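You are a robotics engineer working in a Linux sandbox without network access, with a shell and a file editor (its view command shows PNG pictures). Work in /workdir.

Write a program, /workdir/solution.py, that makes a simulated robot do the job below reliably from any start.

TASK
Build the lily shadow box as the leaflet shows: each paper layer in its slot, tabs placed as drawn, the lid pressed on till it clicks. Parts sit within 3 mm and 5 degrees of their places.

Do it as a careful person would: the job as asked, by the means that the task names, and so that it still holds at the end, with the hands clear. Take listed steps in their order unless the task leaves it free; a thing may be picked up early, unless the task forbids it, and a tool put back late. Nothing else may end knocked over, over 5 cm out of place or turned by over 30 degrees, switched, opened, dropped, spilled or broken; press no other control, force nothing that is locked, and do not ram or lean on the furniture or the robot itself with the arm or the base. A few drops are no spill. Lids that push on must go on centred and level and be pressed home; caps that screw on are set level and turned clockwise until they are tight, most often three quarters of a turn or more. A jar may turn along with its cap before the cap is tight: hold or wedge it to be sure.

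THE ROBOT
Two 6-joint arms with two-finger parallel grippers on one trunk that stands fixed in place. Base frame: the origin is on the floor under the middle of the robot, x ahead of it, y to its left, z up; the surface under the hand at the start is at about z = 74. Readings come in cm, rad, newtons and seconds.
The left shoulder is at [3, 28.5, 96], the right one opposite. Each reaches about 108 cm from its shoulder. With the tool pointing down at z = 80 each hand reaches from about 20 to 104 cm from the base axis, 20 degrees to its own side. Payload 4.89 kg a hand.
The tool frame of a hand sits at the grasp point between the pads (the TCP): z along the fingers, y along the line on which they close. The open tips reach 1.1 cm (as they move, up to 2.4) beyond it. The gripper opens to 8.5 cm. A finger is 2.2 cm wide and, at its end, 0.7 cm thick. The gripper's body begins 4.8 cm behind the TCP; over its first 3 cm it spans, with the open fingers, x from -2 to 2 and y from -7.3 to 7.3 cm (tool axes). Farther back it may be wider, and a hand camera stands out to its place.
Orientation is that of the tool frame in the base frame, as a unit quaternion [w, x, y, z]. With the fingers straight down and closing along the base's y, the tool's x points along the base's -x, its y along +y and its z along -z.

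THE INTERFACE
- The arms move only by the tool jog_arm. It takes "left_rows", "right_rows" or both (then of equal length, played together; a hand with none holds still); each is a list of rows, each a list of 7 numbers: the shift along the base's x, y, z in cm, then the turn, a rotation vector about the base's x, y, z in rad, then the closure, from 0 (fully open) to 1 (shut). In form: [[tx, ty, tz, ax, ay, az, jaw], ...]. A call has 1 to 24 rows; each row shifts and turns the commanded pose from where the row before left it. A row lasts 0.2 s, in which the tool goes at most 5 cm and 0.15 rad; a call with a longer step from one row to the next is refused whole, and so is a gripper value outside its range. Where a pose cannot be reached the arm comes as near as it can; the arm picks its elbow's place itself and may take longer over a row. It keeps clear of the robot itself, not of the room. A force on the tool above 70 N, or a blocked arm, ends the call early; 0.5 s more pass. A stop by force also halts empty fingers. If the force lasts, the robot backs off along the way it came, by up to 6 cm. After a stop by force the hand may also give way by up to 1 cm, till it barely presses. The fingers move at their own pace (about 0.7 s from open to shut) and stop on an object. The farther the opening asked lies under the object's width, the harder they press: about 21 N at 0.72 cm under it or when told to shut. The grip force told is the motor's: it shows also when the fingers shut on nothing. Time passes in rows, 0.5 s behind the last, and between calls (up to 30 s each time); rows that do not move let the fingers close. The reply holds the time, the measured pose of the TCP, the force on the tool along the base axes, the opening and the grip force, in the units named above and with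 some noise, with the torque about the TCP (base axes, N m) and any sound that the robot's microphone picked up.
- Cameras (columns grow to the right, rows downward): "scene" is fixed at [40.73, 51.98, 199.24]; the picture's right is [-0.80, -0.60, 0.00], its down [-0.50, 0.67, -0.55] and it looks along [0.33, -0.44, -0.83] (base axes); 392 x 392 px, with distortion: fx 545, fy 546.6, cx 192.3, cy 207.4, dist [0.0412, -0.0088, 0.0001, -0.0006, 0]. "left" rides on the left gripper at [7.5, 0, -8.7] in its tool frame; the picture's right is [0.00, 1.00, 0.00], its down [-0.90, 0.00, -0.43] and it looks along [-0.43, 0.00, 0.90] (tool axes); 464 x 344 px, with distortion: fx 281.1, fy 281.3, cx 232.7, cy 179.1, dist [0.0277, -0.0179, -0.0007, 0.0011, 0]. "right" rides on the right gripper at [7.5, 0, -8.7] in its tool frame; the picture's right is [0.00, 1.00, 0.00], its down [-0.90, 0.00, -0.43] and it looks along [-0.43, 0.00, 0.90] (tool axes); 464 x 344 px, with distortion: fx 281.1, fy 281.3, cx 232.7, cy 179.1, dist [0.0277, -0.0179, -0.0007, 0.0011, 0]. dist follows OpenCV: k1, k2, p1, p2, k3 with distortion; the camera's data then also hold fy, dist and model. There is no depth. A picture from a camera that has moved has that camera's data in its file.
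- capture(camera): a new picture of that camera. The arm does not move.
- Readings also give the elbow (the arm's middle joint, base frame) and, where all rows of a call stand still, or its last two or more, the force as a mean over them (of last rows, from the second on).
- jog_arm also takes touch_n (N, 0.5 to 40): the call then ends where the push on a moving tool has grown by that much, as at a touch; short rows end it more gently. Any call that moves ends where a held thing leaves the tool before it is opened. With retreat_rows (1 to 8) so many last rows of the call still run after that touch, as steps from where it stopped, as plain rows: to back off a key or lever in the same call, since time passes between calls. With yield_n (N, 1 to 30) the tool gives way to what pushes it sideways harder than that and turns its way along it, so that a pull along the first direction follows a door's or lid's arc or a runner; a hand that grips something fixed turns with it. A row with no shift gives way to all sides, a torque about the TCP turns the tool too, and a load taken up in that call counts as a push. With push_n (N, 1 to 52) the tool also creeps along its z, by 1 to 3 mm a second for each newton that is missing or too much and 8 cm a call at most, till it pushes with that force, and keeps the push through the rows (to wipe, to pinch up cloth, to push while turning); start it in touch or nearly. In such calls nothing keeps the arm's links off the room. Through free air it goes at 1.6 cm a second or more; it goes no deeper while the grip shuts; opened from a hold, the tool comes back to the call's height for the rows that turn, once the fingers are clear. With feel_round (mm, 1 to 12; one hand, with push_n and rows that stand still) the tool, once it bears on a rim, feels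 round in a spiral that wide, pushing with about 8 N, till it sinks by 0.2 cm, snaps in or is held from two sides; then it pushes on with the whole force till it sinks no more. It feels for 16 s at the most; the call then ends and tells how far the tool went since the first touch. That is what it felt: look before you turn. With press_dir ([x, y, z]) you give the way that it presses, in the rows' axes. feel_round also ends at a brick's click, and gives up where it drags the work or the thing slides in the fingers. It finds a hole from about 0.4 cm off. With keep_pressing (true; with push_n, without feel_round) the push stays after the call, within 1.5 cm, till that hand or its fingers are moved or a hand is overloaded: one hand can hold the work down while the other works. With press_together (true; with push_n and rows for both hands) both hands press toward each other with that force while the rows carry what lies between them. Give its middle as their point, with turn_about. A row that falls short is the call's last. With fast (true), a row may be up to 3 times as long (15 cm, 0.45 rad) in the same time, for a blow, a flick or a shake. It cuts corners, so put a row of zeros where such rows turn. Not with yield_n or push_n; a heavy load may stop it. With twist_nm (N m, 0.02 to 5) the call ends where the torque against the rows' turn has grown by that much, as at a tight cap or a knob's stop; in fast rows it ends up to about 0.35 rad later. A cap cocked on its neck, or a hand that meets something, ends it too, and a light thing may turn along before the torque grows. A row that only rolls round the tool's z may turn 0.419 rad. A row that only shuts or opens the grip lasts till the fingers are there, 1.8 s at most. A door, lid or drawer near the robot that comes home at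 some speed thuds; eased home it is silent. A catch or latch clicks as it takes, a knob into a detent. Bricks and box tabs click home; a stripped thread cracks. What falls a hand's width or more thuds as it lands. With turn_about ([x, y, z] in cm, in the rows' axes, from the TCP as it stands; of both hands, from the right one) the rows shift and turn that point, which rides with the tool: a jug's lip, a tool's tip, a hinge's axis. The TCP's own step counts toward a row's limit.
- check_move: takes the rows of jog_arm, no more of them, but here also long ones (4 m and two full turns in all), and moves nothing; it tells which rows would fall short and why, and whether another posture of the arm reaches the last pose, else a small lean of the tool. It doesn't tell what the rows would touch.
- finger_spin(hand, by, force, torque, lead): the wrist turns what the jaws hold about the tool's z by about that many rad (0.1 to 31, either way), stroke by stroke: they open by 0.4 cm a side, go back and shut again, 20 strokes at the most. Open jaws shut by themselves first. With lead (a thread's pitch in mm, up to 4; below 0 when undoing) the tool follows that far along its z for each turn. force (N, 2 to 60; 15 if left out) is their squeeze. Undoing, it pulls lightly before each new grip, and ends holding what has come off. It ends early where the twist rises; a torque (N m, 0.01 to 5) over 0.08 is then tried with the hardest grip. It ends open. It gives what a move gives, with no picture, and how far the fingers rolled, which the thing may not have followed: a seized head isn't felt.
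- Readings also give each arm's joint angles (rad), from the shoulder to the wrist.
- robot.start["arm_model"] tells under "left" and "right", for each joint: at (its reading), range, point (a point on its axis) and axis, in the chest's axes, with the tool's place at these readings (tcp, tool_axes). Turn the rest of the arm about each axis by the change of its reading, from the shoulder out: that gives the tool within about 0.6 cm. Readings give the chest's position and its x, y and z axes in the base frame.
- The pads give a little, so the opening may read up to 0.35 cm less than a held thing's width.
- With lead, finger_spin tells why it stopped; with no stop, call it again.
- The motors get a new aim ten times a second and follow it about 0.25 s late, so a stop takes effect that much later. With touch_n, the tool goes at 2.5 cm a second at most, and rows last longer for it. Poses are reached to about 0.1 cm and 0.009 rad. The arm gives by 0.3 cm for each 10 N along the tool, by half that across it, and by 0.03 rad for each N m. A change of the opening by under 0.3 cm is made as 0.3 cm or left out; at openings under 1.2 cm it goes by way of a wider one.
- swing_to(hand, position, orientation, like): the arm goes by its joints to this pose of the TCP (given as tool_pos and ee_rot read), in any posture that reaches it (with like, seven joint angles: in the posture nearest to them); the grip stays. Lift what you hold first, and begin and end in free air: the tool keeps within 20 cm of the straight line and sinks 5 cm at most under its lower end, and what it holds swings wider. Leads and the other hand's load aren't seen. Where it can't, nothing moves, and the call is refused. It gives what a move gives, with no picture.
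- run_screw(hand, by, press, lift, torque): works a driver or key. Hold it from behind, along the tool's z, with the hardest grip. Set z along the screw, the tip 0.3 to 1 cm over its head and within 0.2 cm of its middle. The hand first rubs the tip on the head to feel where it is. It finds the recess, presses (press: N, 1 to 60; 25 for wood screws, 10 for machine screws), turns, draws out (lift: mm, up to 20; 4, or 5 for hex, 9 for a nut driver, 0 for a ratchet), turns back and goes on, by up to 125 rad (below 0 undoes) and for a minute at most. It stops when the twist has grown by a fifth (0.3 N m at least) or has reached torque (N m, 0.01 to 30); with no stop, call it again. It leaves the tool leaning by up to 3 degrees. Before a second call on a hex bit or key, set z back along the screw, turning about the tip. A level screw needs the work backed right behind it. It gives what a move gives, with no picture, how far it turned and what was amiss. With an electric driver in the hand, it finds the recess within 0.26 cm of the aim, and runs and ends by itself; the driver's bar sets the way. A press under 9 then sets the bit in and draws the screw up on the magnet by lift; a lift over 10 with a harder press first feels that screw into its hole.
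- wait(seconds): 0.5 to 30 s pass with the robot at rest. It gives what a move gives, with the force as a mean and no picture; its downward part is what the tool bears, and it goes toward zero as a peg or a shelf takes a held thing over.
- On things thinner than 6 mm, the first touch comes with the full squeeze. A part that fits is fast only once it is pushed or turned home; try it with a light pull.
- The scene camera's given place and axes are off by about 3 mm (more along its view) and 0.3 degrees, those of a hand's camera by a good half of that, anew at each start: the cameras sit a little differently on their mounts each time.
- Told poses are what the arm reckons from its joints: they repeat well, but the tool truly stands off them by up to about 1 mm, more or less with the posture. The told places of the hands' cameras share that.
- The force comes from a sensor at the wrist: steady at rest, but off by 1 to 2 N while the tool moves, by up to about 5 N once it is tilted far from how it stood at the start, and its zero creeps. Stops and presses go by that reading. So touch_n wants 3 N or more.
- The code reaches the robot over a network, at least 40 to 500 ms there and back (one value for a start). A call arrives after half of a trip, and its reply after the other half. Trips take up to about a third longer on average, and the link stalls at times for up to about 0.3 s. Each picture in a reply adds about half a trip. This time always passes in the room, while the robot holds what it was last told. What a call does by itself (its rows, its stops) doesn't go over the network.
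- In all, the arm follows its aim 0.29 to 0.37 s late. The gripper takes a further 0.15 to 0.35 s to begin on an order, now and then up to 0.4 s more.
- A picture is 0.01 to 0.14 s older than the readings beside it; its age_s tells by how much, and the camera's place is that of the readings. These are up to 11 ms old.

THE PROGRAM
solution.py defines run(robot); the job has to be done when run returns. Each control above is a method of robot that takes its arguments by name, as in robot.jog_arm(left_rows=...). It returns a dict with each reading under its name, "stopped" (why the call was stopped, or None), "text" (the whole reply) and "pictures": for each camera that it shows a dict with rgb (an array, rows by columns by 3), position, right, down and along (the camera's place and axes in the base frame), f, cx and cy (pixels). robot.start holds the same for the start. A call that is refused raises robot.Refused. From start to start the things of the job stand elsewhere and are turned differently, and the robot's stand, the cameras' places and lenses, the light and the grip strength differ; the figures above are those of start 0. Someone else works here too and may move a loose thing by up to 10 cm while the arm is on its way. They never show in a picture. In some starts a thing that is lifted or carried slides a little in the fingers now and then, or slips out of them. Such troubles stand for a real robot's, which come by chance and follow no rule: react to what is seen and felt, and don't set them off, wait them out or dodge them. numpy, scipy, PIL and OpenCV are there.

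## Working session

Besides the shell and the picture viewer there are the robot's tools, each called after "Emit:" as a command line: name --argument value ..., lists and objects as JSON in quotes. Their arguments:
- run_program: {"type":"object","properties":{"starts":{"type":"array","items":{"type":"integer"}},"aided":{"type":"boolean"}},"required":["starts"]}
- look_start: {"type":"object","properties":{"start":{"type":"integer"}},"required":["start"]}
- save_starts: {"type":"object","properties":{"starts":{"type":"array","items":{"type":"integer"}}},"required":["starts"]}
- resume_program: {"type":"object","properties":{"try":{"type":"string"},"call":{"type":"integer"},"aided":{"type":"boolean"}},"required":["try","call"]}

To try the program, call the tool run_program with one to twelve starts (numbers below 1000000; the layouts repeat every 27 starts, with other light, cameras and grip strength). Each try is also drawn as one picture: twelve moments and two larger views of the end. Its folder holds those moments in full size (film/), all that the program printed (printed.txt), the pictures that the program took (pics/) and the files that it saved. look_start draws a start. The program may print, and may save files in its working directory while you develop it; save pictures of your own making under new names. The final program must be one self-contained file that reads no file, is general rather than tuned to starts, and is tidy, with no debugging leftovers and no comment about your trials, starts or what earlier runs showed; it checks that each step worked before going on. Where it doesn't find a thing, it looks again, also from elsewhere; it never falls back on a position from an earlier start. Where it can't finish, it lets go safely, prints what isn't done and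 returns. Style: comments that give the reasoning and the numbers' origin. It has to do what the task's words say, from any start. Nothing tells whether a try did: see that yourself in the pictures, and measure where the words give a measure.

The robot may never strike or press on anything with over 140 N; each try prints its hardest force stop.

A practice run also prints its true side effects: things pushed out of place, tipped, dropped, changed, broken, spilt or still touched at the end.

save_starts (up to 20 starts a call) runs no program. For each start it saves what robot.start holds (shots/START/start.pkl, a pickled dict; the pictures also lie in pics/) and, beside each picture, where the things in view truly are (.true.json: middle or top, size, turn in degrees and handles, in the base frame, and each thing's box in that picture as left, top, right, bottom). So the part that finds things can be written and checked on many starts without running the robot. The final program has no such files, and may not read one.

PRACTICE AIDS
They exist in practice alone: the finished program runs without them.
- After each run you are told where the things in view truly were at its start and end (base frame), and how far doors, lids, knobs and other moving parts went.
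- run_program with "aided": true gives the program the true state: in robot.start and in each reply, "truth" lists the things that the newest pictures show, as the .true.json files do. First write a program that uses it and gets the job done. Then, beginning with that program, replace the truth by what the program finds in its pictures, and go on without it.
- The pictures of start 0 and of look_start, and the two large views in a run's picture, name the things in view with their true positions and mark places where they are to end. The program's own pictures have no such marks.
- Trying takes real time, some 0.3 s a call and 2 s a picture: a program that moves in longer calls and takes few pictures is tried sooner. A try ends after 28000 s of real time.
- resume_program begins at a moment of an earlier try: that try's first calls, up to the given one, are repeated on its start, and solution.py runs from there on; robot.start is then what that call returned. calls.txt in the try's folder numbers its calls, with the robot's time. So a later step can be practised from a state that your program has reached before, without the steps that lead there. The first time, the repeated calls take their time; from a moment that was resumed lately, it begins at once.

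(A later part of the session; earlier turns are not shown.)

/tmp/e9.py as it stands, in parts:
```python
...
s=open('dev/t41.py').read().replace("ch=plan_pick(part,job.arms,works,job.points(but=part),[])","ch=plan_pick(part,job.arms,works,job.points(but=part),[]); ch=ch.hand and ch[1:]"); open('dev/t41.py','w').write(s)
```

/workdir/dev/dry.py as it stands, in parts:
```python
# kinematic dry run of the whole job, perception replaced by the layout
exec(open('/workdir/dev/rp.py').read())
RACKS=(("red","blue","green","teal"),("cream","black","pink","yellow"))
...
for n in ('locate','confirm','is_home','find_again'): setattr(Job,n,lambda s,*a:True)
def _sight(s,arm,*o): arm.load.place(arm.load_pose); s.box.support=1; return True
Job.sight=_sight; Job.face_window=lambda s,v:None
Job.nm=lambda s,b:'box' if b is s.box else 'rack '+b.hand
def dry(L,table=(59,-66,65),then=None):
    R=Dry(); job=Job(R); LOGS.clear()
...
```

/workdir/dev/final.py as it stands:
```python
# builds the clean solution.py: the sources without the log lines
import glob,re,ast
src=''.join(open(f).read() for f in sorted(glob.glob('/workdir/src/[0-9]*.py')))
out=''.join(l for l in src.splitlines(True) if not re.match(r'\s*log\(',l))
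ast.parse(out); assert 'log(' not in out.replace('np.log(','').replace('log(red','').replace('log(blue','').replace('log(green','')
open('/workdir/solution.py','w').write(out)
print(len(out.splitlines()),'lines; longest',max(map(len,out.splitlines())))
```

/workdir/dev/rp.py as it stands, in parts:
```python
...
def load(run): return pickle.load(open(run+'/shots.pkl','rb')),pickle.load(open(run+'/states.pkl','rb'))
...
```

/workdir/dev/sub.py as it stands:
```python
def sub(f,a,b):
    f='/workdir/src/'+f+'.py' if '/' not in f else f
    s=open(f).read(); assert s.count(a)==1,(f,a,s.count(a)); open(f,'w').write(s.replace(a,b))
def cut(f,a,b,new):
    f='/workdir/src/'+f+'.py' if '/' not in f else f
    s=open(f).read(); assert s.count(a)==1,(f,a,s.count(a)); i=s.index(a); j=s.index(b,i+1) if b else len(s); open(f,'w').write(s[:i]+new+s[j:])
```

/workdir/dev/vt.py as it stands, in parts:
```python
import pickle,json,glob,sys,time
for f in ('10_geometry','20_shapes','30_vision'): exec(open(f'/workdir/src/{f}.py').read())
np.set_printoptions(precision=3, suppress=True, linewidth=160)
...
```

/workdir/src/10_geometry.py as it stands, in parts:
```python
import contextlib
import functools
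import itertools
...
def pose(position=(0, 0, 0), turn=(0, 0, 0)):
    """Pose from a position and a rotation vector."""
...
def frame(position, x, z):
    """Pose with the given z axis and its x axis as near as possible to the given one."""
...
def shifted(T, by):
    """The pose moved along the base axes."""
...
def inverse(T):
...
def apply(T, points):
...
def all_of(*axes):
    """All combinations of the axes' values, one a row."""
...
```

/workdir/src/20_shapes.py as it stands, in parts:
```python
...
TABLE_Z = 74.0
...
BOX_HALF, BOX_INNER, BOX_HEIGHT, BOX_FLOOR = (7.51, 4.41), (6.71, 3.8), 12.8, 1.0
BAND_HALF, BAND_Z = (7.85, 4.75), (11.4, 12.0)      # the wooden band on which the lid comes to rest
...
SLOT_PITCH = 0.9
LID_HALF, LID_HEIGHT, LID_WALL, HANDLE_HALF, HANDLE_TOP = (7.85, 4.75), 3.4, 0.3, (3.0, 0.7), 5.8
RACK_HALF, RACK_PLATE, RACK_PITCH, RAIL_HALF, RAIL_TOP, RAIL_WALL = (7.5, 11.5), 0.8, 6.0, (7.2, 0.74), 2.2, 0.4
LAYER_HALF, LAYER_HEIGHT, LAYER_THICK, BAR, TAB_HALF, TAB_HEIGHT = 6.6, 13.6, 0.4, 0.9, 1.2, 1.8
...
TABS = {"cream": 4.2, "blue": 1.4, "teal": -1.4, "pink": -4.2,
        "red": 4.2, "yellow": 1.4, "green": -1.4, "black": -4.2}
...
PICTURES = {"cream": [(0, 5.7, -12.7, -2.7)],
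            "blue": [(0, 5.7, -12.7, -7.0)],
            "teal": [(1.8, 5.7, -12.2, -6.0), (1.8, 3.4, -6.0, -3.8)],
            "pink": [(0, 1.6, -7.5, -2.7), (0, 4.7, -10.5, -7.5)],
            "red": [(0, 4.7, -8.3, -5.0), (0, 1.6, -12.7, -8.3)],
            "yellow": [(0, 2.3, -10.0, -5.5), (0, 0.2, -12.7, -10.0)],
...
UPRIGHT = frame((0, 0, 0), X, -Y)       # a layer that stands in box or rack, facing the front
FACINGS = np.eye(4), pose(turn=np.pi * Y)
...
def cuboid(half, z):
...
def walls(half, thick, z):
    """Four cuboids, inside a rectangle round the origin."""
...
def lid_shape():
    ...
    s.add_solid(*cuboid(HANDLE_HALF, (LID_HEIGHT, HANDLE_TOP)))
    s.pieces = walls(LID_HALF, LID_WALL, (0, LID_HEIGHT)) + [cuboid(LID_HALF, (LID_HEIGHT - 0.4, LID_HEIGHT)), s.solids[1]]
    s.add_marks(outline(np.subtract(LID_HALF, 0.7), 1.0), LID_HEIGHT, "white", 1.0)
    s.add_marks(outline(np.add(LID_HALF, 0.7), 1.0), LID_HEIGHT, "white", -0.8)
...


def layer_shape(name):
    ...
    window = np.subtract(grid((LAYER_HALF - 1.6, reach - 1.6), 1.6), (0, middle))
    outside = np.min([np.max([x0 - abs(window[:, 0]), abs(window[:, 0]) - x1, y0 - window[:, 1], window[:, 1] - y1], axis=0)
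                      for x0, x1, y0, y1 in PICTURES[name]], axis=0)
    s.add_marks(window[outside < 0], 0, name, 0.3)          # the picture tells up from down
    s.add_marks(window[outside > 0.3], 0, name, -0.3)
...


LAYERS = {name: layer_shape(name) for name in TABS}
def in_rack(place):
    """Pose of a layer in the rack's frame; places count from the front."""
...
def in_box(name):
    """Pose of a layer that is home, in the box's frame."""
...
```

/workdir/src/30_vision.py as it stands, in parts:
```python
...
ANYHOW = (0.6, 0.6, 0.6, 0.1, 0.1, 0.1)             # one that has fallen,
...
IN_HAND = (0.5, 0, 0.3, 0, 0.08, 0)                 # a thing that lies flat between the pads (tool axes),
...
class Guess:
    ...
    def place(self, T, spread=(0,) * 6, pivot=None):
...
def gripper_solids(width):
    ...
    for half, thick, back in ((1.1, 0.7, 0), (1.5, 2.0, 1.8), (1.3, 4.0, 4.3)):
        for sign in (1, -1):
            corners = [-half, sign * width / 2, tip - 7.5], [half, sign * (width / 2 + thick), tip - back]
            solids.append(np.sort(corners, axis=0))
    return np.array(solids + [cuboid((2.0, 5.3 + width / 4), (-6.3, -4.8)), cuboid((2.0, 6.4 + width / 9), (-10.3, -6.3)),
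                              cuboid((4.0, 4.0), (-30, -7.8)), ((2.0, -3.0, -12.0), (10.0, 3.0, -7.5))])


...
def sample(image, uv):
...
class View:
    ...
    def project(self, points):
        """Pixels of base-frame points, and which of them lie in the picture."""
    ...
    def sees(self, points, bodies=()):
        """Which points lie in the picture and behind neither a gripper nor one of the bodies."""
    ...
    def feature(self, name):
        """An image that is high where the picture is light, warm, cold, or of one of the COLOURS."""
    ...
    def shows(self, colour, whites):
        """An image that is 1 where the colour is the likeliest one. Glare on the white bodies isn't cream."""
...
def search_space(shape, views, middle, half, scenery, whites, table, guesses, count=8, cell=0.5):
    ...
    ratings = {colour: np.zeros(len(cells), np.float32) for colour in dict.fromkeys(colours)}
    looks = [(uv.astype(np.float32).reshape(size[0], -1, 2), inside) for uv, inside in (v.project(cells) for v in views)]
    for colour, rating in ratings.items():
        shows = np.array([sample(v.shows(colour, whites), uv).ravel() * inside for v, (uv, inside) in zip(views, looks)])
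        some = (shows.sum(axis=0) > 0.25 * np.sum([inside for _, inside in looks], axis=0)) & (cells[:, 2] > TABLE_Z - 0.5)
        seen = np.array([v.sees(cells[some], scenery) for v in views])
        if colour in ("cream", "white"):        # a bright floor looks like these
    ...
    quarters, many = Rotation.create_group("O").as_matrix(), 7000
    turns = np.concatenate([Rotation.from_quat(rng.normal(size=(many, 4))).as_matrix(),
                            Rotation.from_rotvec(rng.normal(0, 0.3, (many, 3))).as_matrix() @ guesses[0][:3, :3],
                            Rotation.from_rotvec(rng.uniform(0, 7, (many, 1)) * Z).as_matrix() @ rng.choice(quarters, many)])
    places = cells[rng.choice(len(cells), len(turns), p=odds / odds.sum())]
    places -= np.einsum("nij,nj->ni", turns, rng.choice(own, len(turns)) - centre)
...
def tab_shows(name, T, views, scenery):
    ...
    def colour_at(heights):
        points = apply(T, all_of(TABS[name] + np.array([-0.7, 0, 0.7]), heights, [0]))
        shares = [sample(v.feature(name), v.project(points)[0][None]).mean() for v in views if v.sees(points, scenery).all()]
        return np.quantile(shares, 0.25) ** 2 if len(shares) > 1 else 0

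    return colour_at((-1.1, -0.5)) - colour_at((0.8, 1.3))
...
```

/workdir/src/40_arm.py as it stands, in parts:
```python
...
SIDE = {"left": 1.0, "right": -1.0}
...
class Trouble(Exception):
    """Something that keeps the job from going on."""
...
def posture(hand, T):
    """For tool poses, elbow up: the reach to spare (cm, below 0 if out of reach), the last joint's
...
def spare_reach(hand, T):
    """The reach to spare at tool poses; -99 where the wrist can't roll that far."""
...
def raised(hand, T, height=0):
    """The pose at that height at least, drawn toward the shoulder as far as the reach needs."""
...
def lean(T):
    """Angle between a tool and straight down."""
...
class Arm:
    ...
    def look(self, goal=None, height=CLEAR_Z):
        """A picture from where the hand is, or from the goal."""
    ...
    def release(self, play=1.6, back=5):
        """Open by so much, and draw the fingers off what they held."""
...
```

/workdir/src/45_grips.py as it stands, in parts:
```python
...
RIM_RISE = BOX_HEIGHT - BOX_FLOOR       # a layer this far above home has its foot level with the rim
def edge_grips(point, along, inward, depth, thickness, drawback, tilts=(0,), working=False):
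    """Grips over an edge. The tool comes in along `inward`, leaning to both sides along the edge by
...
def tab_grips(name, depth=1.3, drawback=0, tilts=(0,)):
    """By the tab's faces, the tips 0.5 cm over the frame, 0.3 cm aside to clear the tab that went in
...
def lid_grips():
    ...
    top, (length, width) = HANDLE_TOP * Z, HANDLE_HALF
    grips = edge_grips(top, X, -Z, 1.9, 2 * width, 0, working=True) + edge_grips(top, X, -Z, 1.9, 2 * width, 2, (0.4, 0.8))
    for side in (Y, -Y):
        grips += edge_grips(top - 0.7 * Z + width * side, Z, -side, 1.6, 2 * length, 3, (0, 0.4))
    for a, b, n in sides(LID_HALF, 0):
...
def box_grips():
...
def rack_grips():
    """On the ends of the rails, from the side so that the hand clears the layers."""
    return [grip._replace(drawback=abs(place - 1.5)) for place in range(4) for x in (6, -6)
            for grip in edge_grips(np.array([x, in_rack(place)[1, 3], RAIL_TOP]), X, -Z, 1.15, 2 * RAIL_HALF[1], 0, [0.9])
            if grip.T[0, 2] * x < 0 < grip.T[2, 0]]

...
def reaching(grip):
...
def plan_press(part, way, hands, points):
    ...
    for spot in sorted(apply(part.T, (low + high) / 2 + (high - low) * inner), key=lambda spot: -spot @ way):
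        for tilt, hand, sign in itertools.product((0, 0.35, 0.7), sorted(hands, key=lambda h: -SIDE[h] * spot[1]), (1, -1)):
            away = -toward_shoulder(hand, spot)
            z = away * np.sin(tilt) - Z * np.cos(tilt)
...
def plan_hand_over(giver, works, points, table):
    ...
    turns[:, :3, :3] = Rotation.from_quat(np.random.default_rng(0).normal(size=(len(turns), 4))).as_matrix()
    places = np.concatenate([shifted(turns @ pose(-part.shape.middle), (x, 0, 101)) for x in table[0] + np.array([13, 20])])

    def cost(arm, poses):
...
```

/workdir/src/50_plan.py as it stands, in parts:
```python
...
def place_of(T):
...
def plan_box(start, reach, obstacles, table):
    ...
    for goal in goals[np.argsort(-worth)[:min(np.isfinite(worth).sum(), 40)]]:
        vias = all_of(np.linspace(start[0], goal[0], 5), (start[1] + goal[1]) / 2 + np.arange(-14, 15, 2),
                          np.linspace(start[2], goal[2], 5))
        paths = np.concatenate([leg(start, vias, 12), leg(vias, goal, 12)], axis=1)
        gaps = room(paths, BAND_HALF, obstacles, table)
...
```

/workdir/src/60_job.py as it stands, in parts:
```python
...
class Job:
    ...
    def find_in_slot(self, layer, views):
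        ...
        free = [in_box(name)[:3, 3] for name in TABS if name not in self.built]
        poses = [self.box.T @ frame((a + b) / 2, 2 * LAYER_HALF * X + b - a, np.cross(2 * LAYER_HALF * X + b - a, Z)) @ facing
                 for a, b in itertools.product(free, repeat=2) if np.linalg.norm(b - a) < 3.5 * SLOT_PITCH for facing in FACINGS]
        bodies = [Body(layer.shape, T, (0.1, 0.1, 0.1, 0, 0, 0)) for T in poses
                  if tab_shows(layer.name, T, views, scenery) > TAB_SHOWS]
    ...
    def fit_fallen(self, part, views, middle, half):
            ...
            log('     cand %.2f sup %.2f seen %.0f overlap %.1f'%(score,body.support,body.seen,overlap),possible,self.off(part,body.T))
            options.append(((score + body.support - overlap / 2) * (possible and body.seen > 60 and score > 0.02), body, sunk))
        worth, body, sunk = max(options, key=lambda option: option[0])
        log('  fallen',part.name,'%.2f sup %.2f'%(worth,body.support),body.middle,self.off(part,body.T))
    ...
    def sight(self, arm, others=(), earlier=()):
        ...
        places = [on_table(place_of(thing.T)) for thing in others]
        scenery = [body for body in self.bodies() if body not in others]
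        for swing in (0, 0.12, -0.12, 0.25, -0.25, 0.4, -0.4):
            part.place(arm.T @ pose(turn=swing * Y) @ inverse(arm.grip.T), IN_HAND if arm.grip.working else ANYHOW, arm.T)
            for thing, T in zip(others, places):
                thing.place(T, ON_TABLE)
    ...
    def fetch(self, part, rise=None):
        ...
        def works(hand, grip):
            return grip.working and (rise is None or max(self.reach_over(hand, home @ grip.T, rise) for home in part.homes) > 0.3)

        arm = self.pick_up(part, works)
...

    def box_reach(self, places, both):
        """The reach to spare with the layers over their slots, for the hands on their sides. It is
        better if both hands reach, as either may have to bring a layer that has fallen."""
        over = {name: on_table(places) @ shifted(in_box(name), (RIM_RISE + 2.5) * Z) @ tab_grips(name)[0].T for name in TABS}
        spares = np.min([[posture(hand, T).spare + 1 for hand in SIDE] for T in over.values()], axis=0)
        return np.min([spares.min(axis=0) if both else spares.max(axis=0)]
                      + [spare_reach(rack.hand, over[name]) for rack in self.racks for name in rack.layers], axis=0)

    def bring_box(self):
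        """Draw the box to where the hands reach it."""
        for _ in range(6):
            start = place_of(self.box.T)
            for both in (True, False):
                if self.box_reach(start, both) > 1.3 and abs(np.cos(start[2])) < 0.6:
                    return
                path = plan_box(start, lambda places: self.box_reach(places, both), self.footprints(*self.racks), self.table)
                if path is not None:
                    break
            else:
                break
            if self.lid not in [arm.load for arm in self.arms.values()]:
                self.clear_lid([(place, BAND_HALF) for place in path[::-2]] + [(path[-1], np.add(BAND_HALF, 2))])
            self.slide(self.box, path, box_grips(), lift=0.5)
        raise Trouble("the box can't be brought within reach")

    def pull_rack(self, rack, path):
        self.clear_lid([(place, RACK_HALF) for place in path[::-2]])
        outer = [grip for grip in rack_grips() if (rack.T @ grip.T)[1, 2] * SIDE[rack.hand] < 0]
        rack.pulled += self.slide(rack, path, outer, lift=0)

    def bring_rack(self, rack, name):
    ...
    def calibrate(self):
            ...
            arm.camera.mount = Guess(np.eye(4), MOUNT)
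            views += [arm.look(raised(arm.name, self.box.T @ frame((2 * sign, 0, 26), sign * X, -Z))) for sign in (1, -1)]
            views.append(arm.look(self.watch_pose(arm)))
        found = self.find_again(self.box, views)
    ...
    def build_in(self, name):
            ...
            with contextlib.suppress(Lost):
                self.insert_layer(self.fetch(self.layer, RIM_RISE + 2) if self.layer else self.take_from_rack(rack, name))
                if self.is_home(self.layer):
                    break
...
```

```bash
cd /workdir; cp -r src old/src_028; cat > /tmp/e.py <<'EOF'
exec(open('/workdir/dev/sub.py').read())
sub('10_geometry','import contextlib\n','''"""Builds the lily shadow box: eight paper layers into their slots, then the lid.

The hand cameras find box, lid, racks and layers by fitting their known shapes to the pictures. The box
is drawn to where both hands reach it from above. Each layer is taken by its tab, lined up over its slot
while the other hand watches, lowered by feel, and looked at once more when it has been let go. The lid
is lined up in the same way and pressed till it clicks. A part that has fallen is looked for and picked
up again, with a hand-over if it lies so that it can't be taken by its tab or handle.
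"""
import contextlib
''')
sub('20_shapes','''    s.pieces = walls(LID_HALF, LID_WALL, (0, LID_HEIGHT)) + [cuboid(LID_HALF, (LID_HEIGHT - 0.4, LID_HEIGHT)), s.solids[1]]
''','''    top = cuboid(LID_HALF, (LID_HEIGHT - 0.4, LID_HEIGHT))
    s.pieces = walls(LID_HALF, LID_WALL, (0, LID_HEIGHT)) + [top, s.solids[1]]
''')
sub('20_shapes','''    outside = np.min([np.max([x0 - abs(window[:, 0]), abs(window[:, 0]) - x1, y0 - window[:, 1], window[:, 1] - y1], axis=0)
                      for x0, x1, y0, y1 in PICTURES[name]], axis=0)
''','''    xs, ys = np.abs(window[:, 0]), window[:, 1]
    outside = np.min([np.max([x0 - xs, xs - x1, y0 - ys, ys - y1], axis=0)
                      for x0, x1, y0, y1 in PICTURES[name]], axis=0)
''')
sub('30_vision','''    return np.array(solids + [cuboid((2.0, 5.3 + width / 4), (-6.3, -4.8)), cuboid((2.0, 6.4 + width / 9), (-10.3, -6.3)),
                              cuboid((4.0, 4.0), (-30, -7.8)), ((2.0, -3.0, -12.0), (10.0, 3.0, -7.5))])
''','''    solids += [cuboid((2.0, 5.3 + width / 4), (-6.3, -4.8)), cuboid((2.0, 6.4 + width / 9), (-10.3, -6.3))]
    return np.array(solids + [cuboid((4.0, 4.0), (-30, -7.8)), ((2.0, -3.0, -12.0), (10.0, 3.0, -7.5))])
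''')
sub('30_vision','''    looks = [(uv.astype(np.float32).reshape(size[0], -1, 2), inside) for uv, inside in (v.project(cells) for v in views)]
''','''    pixels, inside = zip(*(v.project(cells) for v in views))
    pixels, inside = np.array(pixels, np.float32).reshape(len(views), size[0], -1, 2), np.array(inside)
''')
sub('30_vision','''        shows = np.array([sample(v.shows(colour, whites), uv).ravel() * inside for v, (uv, inside) in zip(views, looks)])
        some = (shows.sum(axis=0) > 0.25 * np.sum([inside for _, inside in looks], axis=0)) & (cells[:, 2] > TABLE_Z - 0.5)
''','''        shows = np.array([sample(v.shows(colour, whites), uv).ravel() for v, uv in zip(views, pixels)]) * inside
        some = (shows.sum(axis=0) > 0.25 * inside.sum(axis=0)) & (cells[:, 2] > TABLE_Z - 0.5)
''')
sub('30_vision','''    turns = np.concatenate([Rotation.from_quat(rng.normal(size=(many, 4))).as_matrix(),
                            Rotation.from_rotvec(rng.normal(0, 0.3, (many, 3))).as_matrix() @ guesses[0][:3, :3],
                            Rotation.from_rotvec(rng.uniform(0, 7, (many, 1)) * Z).as_matrix() @ rng.choice(quarters, many)])
''','''    anyhow = Rotation.from_quat(rng.normal(size=(many, 4))).as_matrix()
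    as_held = Rotation.from_rotvec(rng.normal(0, 0.3, (many, 3))).as_matrix() @ guesses[0][:3, :3]
    lying = Rotation.from_rotvec(rng.uniform(0, 7, (many, 1)) * Z).as_matrix() @ rng.choice(quarters, many)
    turns = np.concatenate([anyhow, as_held, lying])
''')
sub('30_vision','''        shares = [sample(v.feature(name), v.project(points)[0][None]).mean() for v in views if v.sees(points, scenery).all()]
''','''        shares = [sample(v.feature(name), v.project(points)[0][None]).mean()
                  for v in views if v.sees(points, scenery).all()]
''')
sub('45_grips','''    grips = edge_grips(top, X, -Z, 1.9, 2 * width, 0, working=True) + edge_grips(top, X, -Z, 1.9, 2 * width, 2, (0.4, 0.8))
''','''    grips = edge_grips(top, X, -Z, 1.9, 2 * width, 0, working=True)
    grips += edge_grips(top, X, -Z, 1.9, 2 * width, 2, (0.4, 0.8))
''')
sub('45_grips','''    return [grip._replace(drawback=abs(place - 1.5)) for place in range(4) for x in (6, -6)
            for grip in edge_grips(np.array([x, in_rack(place)[1, 3], RAIL_TOP]), X, -Z, 1.15, 2 * RAIL_HALF[1], 0, [0.9])
''','''    thick = 2 * RAIL_HALF[1]
    return [grip._replace(drawback=abs(place - 1.5)) for place in range(4) for x in (6, -6)
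            for grip in edge_grips(np.array([x, in_rack(place)[1, 3], RAIL_TOP]), X, -Z, 1.15, thick, 0, [0.9])
''')
sub('45_grips','''        for tilt, hand, sign in itertools.product((0, 0.35, 0.7), sorted(hands, key=lambda h: -SIDE[h] * spot[1]), (1, -1)):
''','''        nearer_first = sorted(hands, key=lambda hand: -SIDE[hand] * spot[1])
        for tilt, hand, sign in itertools.product((0, 0.35, 0.7), nearer_first, (1, -1)):
''')
sub('45_grips','''    places = np.concatenate([shifted(turns @ pose(-part.shape.middle), (x, 0, 101)) for x in table[0] + np.array([13, 20])])
''','''    places = np.concatenate([shifted(turns @ pose(-part.shape.middle), (table[0] + x, 0, 101)) for x in (13, 20)])
''')
sub('50_plan','''        vias = all_of(np.linspace(start[0], goal[0], 5), (start[1] + goal[1]) / 2 + np.arange(-14, 15, 2),
                          np.linspace(start[2], goal[2], 5))
''','''        vias = all_of(np.linspace(start[0], goal[0], 5), (start[1] + goal[1]) / 2 + np.arange(-14, 15, 2),
                      np.linspace(start[2], goal[2], 5))
''')
sub('60_job','''        poses = [self.box.T @ frame((a + b) / 2, 2 * LAYER_HALF * X + b - a, np.cross(2 * LAYER_HALF * X + b - a, Z)) @ facing
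                 for a, b in itertools.product(free, repeat=2) if np.linalg.norm(b - a) < 3.5 * SLOT_PITCH for facing in FACINGS]
''','''        poses = [self.box.T @ frame((a + b) / 2, 2 * LAYER_HALF * X + b - a, Z) @ UPRIGHT @ facing for facing in FACINGS
                 for a, b in itertools.product(free, repeat=2) if np.linalg.norm(b - a) < 3.5 * SLOT_PITCH]
''')
sub('60_job','''            options.append(((score + body.support - overlap / 2) * (possible and body.seen > 60 and score > 0.02), body, sunk))
''','''            shows = body.seen > 60 and score > 0.02
            options.append(((score + body.support - overlap / 2) * (possible and shows), body, sunk))
''')
sub('60_job','''            part.place(arm.T @ pose(turn=swing * Y) @ inverse(arm.grip.T), IN_HAND if arm.grip.working else ANYHOW, arm.T)
''','''            part.place(arm.T @ pose(turn=swing * Y) @ inverse(arm.grip.T), spread, arm.T)
''')
sub('60_job','''        scenery = [body for body in self.bodies() if body not in others]
''','''        scenery = [body for body in self.bodies() if body not in others]
        spread = IN_HAND if arm.grip.working else ANYHOW
''')
sub('60_job','''            return grip.working and (rise is None or max(self.reach_over(hand, home @ grip.T, rise) for home in part.homes) > 0.3)
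''','''            reaches = (self.reach_over(hand, home @ grip.T, rise) for home in part.homes)
            return grip.working and (rise is None or max(reaches) > 0.3)
''')
sub('60_job','''        over = {name: on_table(places) @ shifted(in_box(name), (RIM_RISE + 2.5) * Z) @ tab_grips(name)[0].T for name in TABS}
''','''        over = {name: on_table(places) @ shifted(in_box(name), (RIM_RISE + 2.5) * Z) @ tab_grips(name)[0].T
                for name in TABS}
''')
sub('60_job','''            start = place_of(self.box.T)
            for both''','''            start, racks = place_of(self.box.T), self.footprints(*self.racks)
            for both''')
sub('60_job','''self.box_reach(places, both), self.footprints(*self.racks), self.table)''','''self.box_reach(places, both), racks, self.table)''')
sub('60_job','''            views += [arm.look(raised(arm.name, self.box.T @ frame((2 * sign, 0, 26), sign * X, -Z))) for sign in (1, -1)]
''','''            for sign in (1, -1):
                views.append(arm.look(raised(arm.name, self.box.T @ frame((2 * sign, 0, 26), sign * X, -Z))))
''')
sub('60_job','''                self.insert_layer(self.fetch(self.layer, RIM_RISE + 2) if self.layer else self.take_from_rack(rack, name))
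''','''                arm = self.fetch(self.layer, RIM_RISE + 2) if self.layer else self.take_from_rack(rack, name)
                self.insert_layer(arm)
''')
EOF
python /tmp/e.py; export OMP_NUM_THREADS=1; python dev/final.py; python dev/t62.py 027_start25 | grep -v slot; cat dev/hook.py | head -70
```

```text
2068 lines; longest 120
027_start25 185 cream [70.0, 3.9, 81.8] 93.0
4 True [69.9   3.89 81.77] 92 False 0.4s
8 True [69.9   3.89 81.77] 92 False 0.9s
# ---- development hooks (not part of the final program) ----
import pickle,sys,traceback,os
np.set_printoptions(precision=2, suppress=True, linewidth=200)
SPY=None
LOG=open("log.txt","w") if os.getcwd()!="/workdir" else None
def log(*a): print("%3d"%SPY.n,*a,flush=True,file=LOG)
class Spy:
    def __init__(s,r): s.r=r; s.start=r.start; s.Refused=r.Refused; s.shots=[]; s.last=r.start; s.truth=r.start.get('truth'); s.n=0; s.known={}; s.states=[]
    def __getattr__(s,k):
        f=getattr(s.r,k)
        def g(**a):
            r=f(**a); s.n+=1
            if k=='capture':
                s.truth=r.get('truth')
                fr=sys._getframe(2); tag=fr.f_code.co_name+'<'+fr.f_back.f_code.co_name
                s.shots.append(dict(r['pictures'][a['camera']],cam=a['camera'],tag=tag,call=s.n,truth=r.get('truth'),read={k:v for k,v in s.last.items() if k not in('pictures','text','arm_model','truth')}))
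                for t in s.truth or []:
                    n=t['name']
                    if 'rack' in n: n='rack '+('left' if t['centre'][1]>-3 else 'right')
                    o=s.known.get(n)
                    if o and (np.linalg.norm(np.subtract(o['centre'],t['centre']))>1 or abs(o['tilt']-t['tilt'])>5) and not(n.endswith('layer') and t['tilt']<4) and t['centre'][2]<89.5: log('      TRUTH',n,o['centre'],'->',t['centre'],t['yaw'],t['tilt'])
                    s.known[n]=t
            elif k!='check_move':
                s.last=r
                if r['stopped'] and 'as much as was asked' not in r['stopped']: log('   [stopped: %s]'%r['stopped'][:110])
                for l in r['text'].split('\n'):
                    if not l.startswith('stopped') and any(w in l for w in ('out of reach','sound','heard','clear of','click','thud','short')): log('   [%s]'%l[:200])
            return r
        return g
    def save(s): pickle.dump(s.shots,open('shots.pkl','wb')); pickle.dump(s.states,open('states.pkl','wb'))
def trueT(t):
    c=np.array(t['centre']); T=pose(c,np.radians(t['yaw'])*Z)
    if 'layer' in t['name']: return T@pose((0,0,6.8))@UPRIGHT
    return T@pose((0,0,-t['size'][2]/2))
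def _nm(self,b): return 'shadow box' if b is self.box else 'shadow box lid' if b is self.lid else 'rack '+b.hand
def _err(self,b):
    t=SPY.known.get(_nm(self,b))
    if not t: return ''
    d=place_of(b.T)-place_of(trueT(t)); d[2]=np.degrees(wrap(2*d[2])/2); return 'err %s'%d
def _off(self,p,T):
    t=SPY.known.get('shadow box lid' if p is self.lid else p.name.split()[0]+' paper layer')
    if not t: return ''
    tilt=np.degrees(np.arccos(np.clip(T[2,2 if p is self.lid else 1],-1,1)))
    return 'ERR %s tilt %.0f/%.0f'%(apply(T,p.shape.middle)-t['centre'],tilt,t['tilt'])
Job.nm=_nm; Job.err=_err; Job.off=_off
def _state(job):
    return dict(call=SPY.n,shots=len(SPY.shots),box=job.box.T,lid=job.lid.T,table=job.table,built=list(job.built),closed=job.closed,layer=job.layer and (job.layer.name,job.layer.T),
                racks=[(r.T,dict(r.layers),r.pulled.copy()) for r in job.racks],cams={n:(a.camera.mount.T,a.camera.table_tint,a.closure) for n,a in job.arms.items()})
def _keep(name):
    f=getattr(Job,name)
    def g(self,*a,**k):
        SPY.states.append((name,_state(self))); return f(self,*a,**k)
    setattr(Job,name,g)
for _n in ('find_fallen','pick_up','build_in','close_lid'): _keep(_n)
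_run=run
def run(robot):
    global SPY
    SPY=Spy(robot)
    try: _run(SPY)
    except Exception: traceback.print_exc(file=sys.stdout)
    finally: SPY.save()
```

```bash
cd /workdir; python - <<'EOF'
import glob,re
for f in sorted(glob.glob('runs/0*/log.txt')):
    L=open(f).read().split('\n'); last={}; took=0
    for l in L:
        m=re.match(r'\s*(\d+) (.*)',l)
        if not m: continue
        n,t=int(m[1]),m[2].strip()
        if t.startswith('took'): took+=1
        if t.startswith('slide'): last['box' if 'shadow box' in t else 'rack']=n
        if t.startswith(('pick lid','set down lid','lid touch','LOST lid','TEST DROP lid')) : last['lid']=n
        m=re.match(r'TRUTH (shadow box lid|shadow box|rack \w+) \[(.*?)\] -> \[(.*?)\]',t)
        if m:
            k='lid' if 'lid' in m[1] else 'box' if 'box' in m[1] else 'rack'
            a,b=eval(m[2]),eval(m[3]); d=((a[0]-b[0])**2+(a[1]-b[1])**2)**.5
            if n-last.get(k,-99)>30 or n-last.get(k,-99)<=6 and k!='lid':
                if d>2 and b[2]<85: print(f[5:-8],n,'took',took,k,'%.1f'%d,a,b,'since',n-last.get(k,-99))
EOF
```

```text
012_start5 25 took 0 lid 8.0 (71.6, -15.6, 76.9) (64.0, -18.0, 76.9) since 124
012_start5 30 took 0 box 5.9 (88.6, -4.5, 80.4) (94.2, -2.7, 80.4) since 5
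013_start0 25 took 0 lid 39.0 (68.2, -13.0, 76.9) (68.5, 26.0, 76.9) since 124
013_start1 26 took 0 lid 47.9 (67.8, 4.2, 76.9) (68.5, 52.1, 76.9) since 125
013_start11 25 took 0 lid 42.6 (73.0, -2.0, 76.9) (66.5, 40.1, 76.9) since 124
013_start17 26 took 0 lid 36.2 (72.1, -0.2, 76.9) (102.4, -20.0, 2.9) since 125
013_start19 25 took 0 lid 19.4 (67.1, 1.9, 76.9) (60.6, 20.2, 76.9) since 124
013_start23 27 took 0 lid 37.6 (73.4, -6.6, 76.9) (77.0, -44.0, 76.9) since 126
013_start25 26 took 0 lid 57.0 (73.3, 5.0, 76.9) (22.4, -20.6, 2.9) since 125
013_start4 25 took 0 lid 14.0 (73.1, -4.0, 76.9) (59.1, -3.8, 76.9) since 124
013_start7 25 took 0 lid 10.8 (69.8, 1.0, 76.9) (59.0, 0.2, 76.9) since 124
018_start1 73 took 0 box 9.5 (89.9, -4.8, 80.4) (92.9, 4.2, 80.4) since 6
019_start10 66 took 0 box 7.2 (83.5, -8.5, 80.4) (79.3, -14.4, 80.4) since 5
019_start9 569 took 6 rack 3.1 (79.5, 25.7, 75.1) (76.4, 25.7, 75.1) since 306
020_start12 558 took 5 rack 24.8 (80.3, 23.3, 75.1) (92.0, 45.2, 75.1) since 657
022_start6 85 took 1 box 6.5 (72.2, 0.0, 80.4) (78.7, 0.0, 80.4) since 74
026_start23 34 took 0 box 8.6 (97.6, -2.9, 80.4) (94.4, 5.1, 80.4) since 6
```

```bash
cd /workdir; awk '$1>=36 && $1<=100' runs/022_start6/log.txt | grep -v "cand\|in slot" | cut -c1-170 | head -50; for r in 018_start1 019_start10 026_start23; do echo $r; grep -E "slide|TRUTH|took" runs/$r/log.txt | head -8 | cut -c1-150; done
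```

```text
 44   find shadow box [72.22  0.03  1.57] moved 0.10 sup 0.94 seen 5089 err [ 0.02  0.03 -0.08]
 44 window vote 12.408302
 49   find rack right [ 73.76 -38.24  -1.76] moved 0.27 sup 0.83 seen 1011 err [-0.04  0.06  0.27]
 52 took cream 0 0.4
 58 TEST DROP cream [ 67.92  -6.61 105.14] width 0.0
 59 LOST cream [ 67.92  -6.61 105.14]
 67       TRUTH cream paper layer [65.2, -36.6, 81.6] -> [81.0, -16.3, 76.3] -102.0 110
 77   find shadow box [72.23  0.02  1.57] moved 0.03 sup 0.93 seen 2158 err [ 0.03  0.02 -0.06]
 77   find rack right [ 73.79 -38.09  -1.76] moved 0.15 sup 0.79 seen 1368 err [-0.01  0.21  0.29]
 77   find rack left [82.03 18.75 -1.9 ] moved 0.17 sup 0.86 seen 1853 err [-0.07 -0.05  0.06]
 77   fallen cream 1.84 sup 0.91 [ 80.94 -16.33  76.51] ERR [-0.06 -0.03  0.21] tilt 110/110
 85       TRUTH shadow box [72.2, 0.0, 80.4] -> [78.7, 0.0, 80.4] 90.0 0
 85   fallen cream 2.02 sup 0.89 [ 80.93 -16.31  76.48] ERR [-0.07 -0.01  0.18] tilt 110/110
 85   rakes 4 cost 11.1 None
 85   pick cream right thick 2.4 drawback 3.8 cost 11.1 [ 4.2  -0.98  2.37] lean 0.12
 90       TRUTH shadow box [78.7, 0.0, 80.4] -> [79.9, 0.0, 80.4] 90.0 0
 90   confirm cream 0.96 363 [-0.05 -0.06  0.06 -0.    0.    0.  ] ERR [-0.09  0.04  0.26] tilt 110/110
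 93   lift cost 0.2 [-0.   -1.77  1.77 -0.    0.    0.  ]
 93   lift [-0.   -1.75  1.91] [ 0. -0. -0.] 2.39
 94   hand over [ 78.5   0.  101. ] lean 0.91 0.75 to 0.4 2.0 False
100   sight cream 0 0.82 [] [ 0.04 -1.33 -0.05 -0.    0.01  0.  ] ERR [-0.1   0.93  1.07] tilt 83/83
018_start1
 35       TRUTH shadow box lid [67.8, 4.2, 76.9] -> [69.4, 7.1, 76.9] 118.0 0
 67       TRUTH shadow box lid [69.4, 7.1, 76.9] -> [86.6, 42.0, 76.9] 150.0 0
 67 slide shadow box right 25 25 [89.89 -4.89 -1.95] [72.5   0.   -1.57]
 73       TRUTH shadow box [89.9, -4.8, 80.4] -> [92.9, 4.2, 80.4] -110.0 0
 74 slide shadow box right 28 28 [93.01  4.06 -1.93] [72.5   2.   -1.57]
 88       TRUTH shadow box [92.9, 4.2, 80.4] -> [72.3, 1.7, 80.4] -90.0 0
119 took cream 0 0.39
151 took blue 0 0.39
019_start10
 61       TRUTH shadow box lid [67.5, -3.8, 76.9] -> [66.6, -21.9, 76.9] -90.0 0
 61 slide shadow box right 19 19 [83.46 -8.7   1.8 ] [72.5   0.    1.57]
 66       TRUTH shadow box [83.5, -8.5, 80.4] -> [79.3, -14.4, 80.4] 105.0 0
 82       TRUTH shadow box lid [66.6, -21.9, 76.9] -> [72.5, -54.0, 76.9] -30.0 0
 82 slide shadow box right 23 23 [ 79.09 -14.59   1.83] [72.5   0.    1.57]
 96       TRUTH shadow box [79.3, -14.4, 80.4] -> [72.3, 0.1, 80.4] 90.0 0
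125 took cream 0 0.4
157 took blue 0 0.4
026_start23
 28       TRUTH shadow box lid [73.4, -6.6, 76.9] -> [77.5, -42.0, 76.9] 0.0 0
 28 slide shadow box right 33 33 [97.58 -3.04 -0.21] [72.5  -2.   -1.57]
 34       TRUTH shadow box [97.6, -2.9, 80.4] -> [94.4, 5.1, 80.4] -10.0 0
 35 slide shadow box right 31 31 [94.47  5.22 -0.18] [72.5  -2.   -1.57]
 48       TRUTH shadow box [94.4, 5.1, 80.4] -> [72.4, -2.0, 80.4] -90.0 0
 76 took cream 0 0.41
133       TRUTH cream paper layer [73.7, -2.2, 89.7] -> [76.5, -2.0, 89.2] -59.0 55
174       TRUTH cream paper layer [76.5, -2.0, 89.2] -> [87.5, -4.4, 74.2] -161.0 90
```

```bash
cd /workdir; head -30 runs/022_start6/log.txt | grep -v "cand\|in slot" | cut -c1-150; sed -n 76,92p runs/022_start6/calls.txt | cut -c1-200; python - <<'EOF'
import pickle
S=pickle.load(open('runs/022_start6/shots.pkl','rb'))
for s in S:
    if 66<s['call']<130: print(s['call'],s['cam'],s['tag'],[(t['centre'],t['yaw']) for t in s['truth'] if t['name']=='shadow box'], s['read'][s['cam']+'_tool_pos'])
EOF
```

```text
 11 window vote -31.288261
 11 table (np.float64(58.5), np.float64(-65.5), np.float64(64.5))
 11 slide shadow box left 9 9 [77.34 -3.38  1.46] [72.5   0.    1.57]
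 16   find shadow box [77.32 -3.25  1.46] moved 0.14 sup 0.99 seen 767 err [ 0.02 -0.05 -0.42]
 25       TRUTH shadow box [77.3, -3.2, 80.4] -> [72.2, 0.0, 80.4] 90.0 0
 25   find shadow box [72.21 -0.06  1.57] moved 0.18 sup 1.00 seen 776 err [ 0.01 -0.06 -0.16]
 44   find shadow box [72.22  0.03  1.57] moved 0.10 sup 0.94 seen 5089 err [ 0.02  0.03 -0.08]
 44 window vote 12.408302
 49   find rack right [ 73.76 -38.24  -1.76] moved 0.27 sup 0.83 seen 1011 err [-0.04  0.06  0.27]
 52 took cream 0 0.4
 58 TEST DROP cream [ 67.92  -6.61 105.14] width 0.0
 59 LOST cream [ 67.92  -6.61 105.14]
 67       TRUTH cream paper layer [65.2, -36.6, 81.6] -> [81.0, -16.3, 76.3] -102.0 110
 77   find shadow box [72.23  0.02  1.57] moved 0.03 sup 0.93 seen 2158 err [ 0.03  0.02 -0.06]
 77   find rack right [ 73.79 -38.09  -1.76] moved 0.15 sup 0.79 seen 1368 err [-0.01  0.21  0.29]
 77   find rack left [82.03 18.75 -1.9 ] moved 0.17 sup 0.86 seen 1853 err [-0.07 -0.05  0.06]
 77   fallen cream 1.84 sup 0.91 [ 80.94 -16.33  76.51] ERR [-0.06 -0.03  0.21] tilt 110/110
 85       TRUTH shadow box [72.2, 0.0, 80.4] -> [78.7, 0.0, 80.4] 90.0 0
76 145.2 s capture
77 148.3 s jog_arm
78 154.3 s jog_arm
79 154.4 s capture
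80 158.5 s jog_arm
81 158.5 s capture
82 161.7 s jog_arm
83 161.7 s capture
84 165.2 s jog_arm
85 165.3 s capture
86 177.8 s jog_arm
87 178.8 s jog_arm
88 184.5 s jog_arm
89 189.2 s jog_arm
90 189.2 s capture
91 192.6 s jog_arm
92 193.9 s jog_arm
67 left overview<find_fallen [([72.2, 0.0, 80.4], 90.0)] [65.37, 29.52, 111.11]
69 left overview<find_fallen [([72.2, 0.0, 80.4], 90.0)] [69.86, 7.58, 109.72]
74 right overview<find_fallen [([72.2, 0.0, 80.4], 90.0)] [65.32, -29.47, 111.17]
76 right overview<find_fallen [([72.2, 0.0, 80.4], 90.0)] [69.92, -7.68, 109.72]
79 right look_round<find_fallen [([72.2, 0.0, 80.4], 90.0)] [72.87, -16.26, 93.21]
81 right look_round<find_fallen [([72.2, 0.0, 80.4], 90.0)] [82.65, -27.2, 92.61]
83 right look_round<find_fallen [([72.2, 0.0, 80.4], 90.0)] [82.34, -18.35, 93.83]
85 right look_round<find_fallen [([78.7, 0.0, 80.4], 90.0)] [78.86, -7.99, 93.04]
90 right try_grip<pick_up [([79.9, 0.0, 80.4], 90.0)] [86.89, -21.39, 82.94]
99 right sight<hand_over [([79.9, 0.0, 80.4], 90.0)] [83.78, -5.46, 100.21]
100 left sight<hand_over [([79.9, 0.0, 80.4], 90.0)] [82.08, 12.64, 115.61]
114 left sight<hand_over [([79.9, 0.0, 80.4], 90.0)] [76.8, 3.31, 108.28]
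115 right sight<hand_over [([79.9, 0.0, 80.4], 90.0)] [79.66, -15.65, 113.81]
```

```bash
cd /workdir; export OMP_NUM_THREADS=1; cat > /tmp/t.py <<'EOF'
exec(open('/workdir/dev/rp.py').read())
thick = BAND_HALF[1] - BOX_INNER[1]
for depth in (2.0,1.2,0.6,0.3):
    for k in range(1,9):
        pts=np.concatenate([apply(in_box(n),LAYERS[n].points) for n in list(TABS)[:k]])
        G=[(x,g) for x in (0,3,-3) for g in edge_grips(np.array([x,-(BOX_INNER[1]+thick/2),np.mean(BAND_Z)]),X,-Z,depth,thick,0,(0,0.3,0.6))]
        print(depth,k,[(x,round(float(lean(g.T)),1)) for x,g in G[::2] if distance(reaching(g),g.T,pts)>0.05])
EOF
python /tmp/t.py
```

```text
2.0 1 [(0, 0.6), (0, 0.3), (0, 0.0), (0, 0.3), (0, 0.6), (3, 0.6), (3, 0.3), (3, 0.0), (3, 0.3), (3, 0.6), (-3, 0.6), (-3, 0.3), (-3, 0.0), (-3, 0.3), (-3, 0.6)]
2.0 2 [(0, 0.6), (0, 0.3), (0, 0.0), (0, 0.3), (0, 0.6), (3, 0.6), (3, 0.3), (3, 0.0), (3, 0.3), (3, 0.6), (-3, 0.6), (-3, 0.3), (-3, 0.0), (-3, 0.3), (-3, 0.6)]
2.0 3 [(0, 0.6), (0, 0.3), (0, 0.0), (0, 0.3), (0, 0.6), (3, 0.6), (3, 0.3), (3, 0.0), (3, 0.3), (3, 0.6), (-3, 0.6), (-3, 0.3), (-3, 0.0), (-3, 0.3), (-3, 0.6)]
2.0 4 [(0, 0.6), (0, 0.3), (0, 0.0), (0, 0.3), (3, 0.6), (3, 0.3), (3, 0.0), (3, 0.3), (3, 0.6), (-3, 0.6), (-3, 0.3)]
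2.0 5 [(0, 0.3), (0, 0.0), (0, 0.3), (3, 0.3), (3, 0.6), (-3, 0.6), (-3, 0.3)]
2.0 6 []
2.0 7 []
2.0 8 []
1.2 1 [(0, 0.6), (0, 0.3), (0, 0.0), (0, 0.3), (0, 0.6), (3, 0.6), (3, 0.3), (3, 0.0), (3, 0.3), (3, 0.6), (-3, 0.6), (-3, 0.3), (-3, 0.0), (-3, 0.3), (-3, 0.6)]
1.2 2 [(0, 0.6), (0, 0.3), (0, 0.0), (0, 0.3), (0, 0.6), (3, 0.6), (3, 0.3), (3, 0.0), (3, 0.3), (3, 0.6), (-3, 0.6), (-3, 0.3), (-3, 0.0), (-3, 0.3), (-3, 0.6)]
1.2 3 [(0, 0.6), (0, 0.3), (0, 0.0), (0, 0.3), (0, 0.6), (3, 0.6), (3, 0.3), (3, 0.0), (3, 0.3), (3, 0.6), (-3, 0.6), (-3, 0.3), (-3, 0.0), (-3, 0.3), (-3, 0.6)]
1.2 4 [(0, 0.6), (0, 0.3), (0, 0.0), (0, 0.3), (3, 0.6), (3, 0.3), (3, 0.0), (3, 0.3), (3, 0.6), (-3, 0.6), (-3, 0.3), (-3, 0.0), (-3, 0.3), (-3, 0.6)]
1.2 5 [(0, 0.3), (0, 0.0), (0, 0.3), (3, 0.6), (3, 0.3), (3, 0.0), (3, 0.3), (3, 0.6), (-3, 0.6), (-3, 0.3), (-3, 0.0), (-3, 0.3), (-3, 0.6)]
1.2 6 []
1.2 7 []
1.2 8 []
0.6 1 [(0, 0.6), (0, 0.3), (0, 0.0), (0, 0.3), (0, 0.6), (3, 0.6), (3, 0.3), (3, 0.0), (3, 0.3), (3, 0.6), (-3, 0.6), (-3, 0.3), (-3, 0.0), (-3, 0.3), (-3, 0.6)]
0.6 2 [(0, 0.6), (0, 0.3), (0, 0.0), (0, 0.3), (0, 0.6), (3, 0.6), (3, 0.3), (3, 0.0), (3, 0.3), (3, 0.6), (-3, 0.6), (-3, 0.3), (-3, 0.0), (-3, 0.3), (-3, 0.6)]
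0.6 3 [(0, 0.6), (0, 0.3), (0, 0.0), (0, 0.3), (0, 0.6), (3, 0.6), (3, 0.3), (3, 0.0), (3, 0.3), (3, 0.6), (-3, 0.6), (-3, 0.3), (-3, 0.0), (-3, 0.3), (-3, 0.6)]
0.6 4 [(0, 0.6), (0, 0.3), (0, 0.0), (0, 0.3), (3, 0.6), (3, 0.3), (3, 0.0), (3, 0.3), (3, 0.6), (-3, 0.6), (-3, 0.3), (-3, 0.0), (-3, 0.3), (-3, 0.6)]
0.6 5 [(0, 0.3), (0, 0.0), (0, 0.3), (3, 0.6), (3, 0.3), (3, 0.0), (3, 0.3), (3, 0.6), (-3, 0.6), (-3, 0.3), (-3, 0.0), (-3, 0.3), (-3, 0.6)]
0.6 6 [(-3, 0.0), (-3, 0.3)]
0.6 7 []
0.6 8 []
0.3 1 [(0, 0.6), (0, 0.3), (0, 0.0), (0, 0.3), (0, 0.6), (3, 0.6), (3, 0.3), (3, 0.0), (3, 0.3), (3, 0.6), (-3, 0.6), (-3, 0.3), (-3, 0.0), (-3, 0.3), (-3, 0.6)]
0.3 2 [(0, 0.6), (0, 0.3), (0, 0.0), (0, 0.3), (0, 0.6), (3, 0.6), (3, 0.3), (3, 0.0), (3, 0.3), (3, 0.6), (-3, 0.6), (-3, 0.3), (-3, 0.0), (-3, 0.3), (-3, 0.6)]
0.3 3 [(0, 0.6), (0, 0.3), (0, 0.0), (0, 0.3), (0, 0.6), (3, 0.6), (3, 0.3), (3, 0.0), (3, 0.3), (3, 0.6), (-3, 0.6), (-3, 0.3), (-3, 0.0), (-3, 0.3), (-3, 0.6)]
0.3 4 [(0, 0.6), (0, 0.3), (0, 0.0), (0, 0.3), (0, 0.6), (3, 0.6), (3, 0.3), (3, 0.0), (3, 0.3), (3, 0.6), (-3, 0.6), (-3, 0.3), (-3, 0.0), (-3, 0.3), (-3, 0.6)]
0.3 5 [(0, 0.6), (0, 0.3), (0, 0.0), (0, 0.3), (0, 0.6), (3, 0.6), (3, 0.3), (3, 0.0), (3, 0.3), (3, 0.6), (-3, 0.6), (-3, 0.3), (-3, 0.0), (-3, 0.3), (-3, 0.6)]
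0.3 6 [(-3, 0.3), (-3, 0.0), (-3, 0.3)]
0.3 7 []
0.3 8 []
```

```bash
cd /workdir; cat > /tmp/e.py <<'EOF'
exec(open('/workdir/dev/sub.py').read())
cut('60_job','    def box_reach(self, places, both):','    def pull_rack(self, rack, path):','''    def box_reach(self, places, both):
        """The reach to spare with the parts that are yet to go in over their homes: for one hand, and for
        the layers' own side. It is better if both reach, as either may have to bring a part that has fallen."""
        over = {name: shifted(in_box(name), (RIM_RISE + 2.5) * Z) @ tab_grips(name)[0].T
                for name in TABS if name not in self.built}
        over["lid"], boxes = shifted(SEATS[0], 3 * Z) @ self.lid.grips[0].T, on_table(places)
        spares = np.min([[posture(hand, boxes @ T).spare + 1 for hand in SIDE] for T in over.values()], axis=0)
        own = [spare_reach(rack.hand, boxes @ over[name]) for rack in self.racks for name in rack.layers]
        return np.min([spares.min(axis=0) if both else spares.max(axis=0), *own], axis=0)

    def bring_box(self):
        """Draw the box to where the hands reach it. With layers in it, it is moved only if it has to be."""
        grips = [grip for grip in box_grips() if all(
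            distance(reaching(grip), grip.T, apply(in_box(name), LAYERS[name].points)) > 0 for name in self.built)]
        for _ in range(6):
            start, racks = place_of(self.box.T), self.footprints(*self.racks)
            for both in [False] if self.built else [True, False]:
                if self.box_reach(start, both) > 1.3 and abs(np.cos(start[2])) < 0.6:
                    return
                path = plan_box(start, lambda places: self.box_reach(places, both), racks, self.table)
                if path is not None:
                    break
            else:
                break
            if self.lid not in [arm.load for arm in self.arms.values()]:
                self.clear_lid([(place, BAND_HALF) for place in path[::-2]] + [(path[-1], np.add(BAND_HALF, 2))])
            self.slide(self.box, path, grips, lift=0.5)
        raise Trouble("the box can't be brought within reach")

''')
sub('60_job','''                arm.load.place(arm.load_pose)
                arm.release(play=3, back=3)
''','''                arm.load.place(arm.load_pose)
            if arm.load or arm.closure == 1:
                arm.release(play=3, back=3)
''')
EOF
python /tmp/e.py; cat dev/dry.py | head -60
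```

```text
# kinematic dry run of the whole job, perception replaced by the layout
exec(open('/workdir/dev/rp.py').read())
RACKS=(("red","blue","green","teal"),("cream","black","pink","yellow"))
class Dry:
    Refused=RuntimeError
    def __init__(s):
        s.T={'left':frame((53,18,110),-X,-Z),'right':frame((61,-35,111),-X,-Z)}; s.w={'left':8.5,'right':8.5}; s.warn=[]; s.thick=0.4; s.start=s.reply(); s.n=0
    def reply(s):
        r={'stopped':None,'text':'snap'}
        for h,T in s.T.items():
            q=Rotation.from_matrix(T[:3,:3]).as_quat(); r[h+'_ee_rot']=[q[3],*q[:3]]; r[h+'_tool_pos']=T[:3,3].copy(); r[h+'_grip_width']=s.w[h]; r[h+'_contact_force']=[0,0,0]
        return r
    def wait(s,seconds): return s.reply()
    def jog_arm(s,left_rows=None,right_rows=None,**o):
        s.n+=1
        for h,rows in (('left',left_rows),('right',right_rows)):
            worst=9
            for r in rows or []:
                assert np.linalg.norm(r[:3])<=5 and np.linalg.norm(r[3:6])<=0.15,r
                T=s.T[h]; N=pose(turn=r[3:6])@T; N[:3,3]=T[:3,3]+r[:3]; s.T[h]=N; s.w[h]=max(8.5*(1-r[6]),s.thick)
                p=posture(h,N); worst=min(worst,p.spare,(3.05-abs(p.roll))*10)
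            if worst<-0.2:
                f=sys._getframe(1); names=[]
                while f: names.append(f.f_code.co_name); f=f.f_back
                s.warn.append('%s %.1f %s'%(h,worst,'<'.join(n for n in names if n not in('call','jog','follow','move','<module>','dry','build'))))
        return s.reply()
def _grasp(self,part,grip,beyond=0):
    self.rig.robot.thick=grip.thickness; self.move(part.T@grip.T); self.set_opening(0); return True
Arm.grasp=_grasp
def _look(self,goal=None,height=CLEAR_Z):
    if goal is not None: self.travel(raised(self.name,goal),height)
Arm.look=_look
for n in ('locate','confirm','is_home','find_again'): setattr(Job,n,lambda s,*a:True)
def _sight(s,arm,*o): arm.load.place(arm.load_pose); s.box.support=1; return True
Job.sight=_sight; Job.face_window=lambda s,v:None
Job.nm=lambda s,b:'box' if b is s.box else 'rack '+b.hand
def dry(L,table=(59,-66,65),then=None):
    R=Dry(); job=Job(R); LOGS.clear()
    def survey():
        job.box=Body(box_shape(),L['box'],ON_TABLE); job.lid=part_of('lid',L['lid']); job.table=table
        for T,names in zip(L['racks'],RACKS):
            r=Rack(T); r.layers={n:in_rack(k) for k,n in enumerate(names)}; job.racks.append(r)
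    job.survey=survey
    try: job.build(); res='ok'
    except Trouble as e: res='TROUBLE '+str(e)
    return job,res,R.warn
LOGS=[]
def log(*a): LOGS.append(' '.join(map(str,a)))
LAY=pickle.load(open('/workdir/dev/layouts.pkl','rb'))
if __name__=='__main__' and sys.argv[0].endswith('dry.py'):
    for s in (map(int,sys.argv[1:]) if sys.argv[1:] else range(27)):
        t0=time.time(); job,res,warn=dry(LAY[s])
        print(s,res,'box',(place_of(job.box.T)*[1,1,57.3]).round(),'slides',[l.split()[1][0]+l.split('[')[0].split()[-2]+'/'+l.split('[')[0].split()[-1] for l in LOGS if l.startswith('slide')],'lid',sum('set down' in l for l in LOGS),'over',sum('hand over' in l for l in LOGS),[l for l in LOGS if 'go:' in l],sorted(set(warn))[:3],'%.0fs'%(time.time()-t0),flush=True)
```

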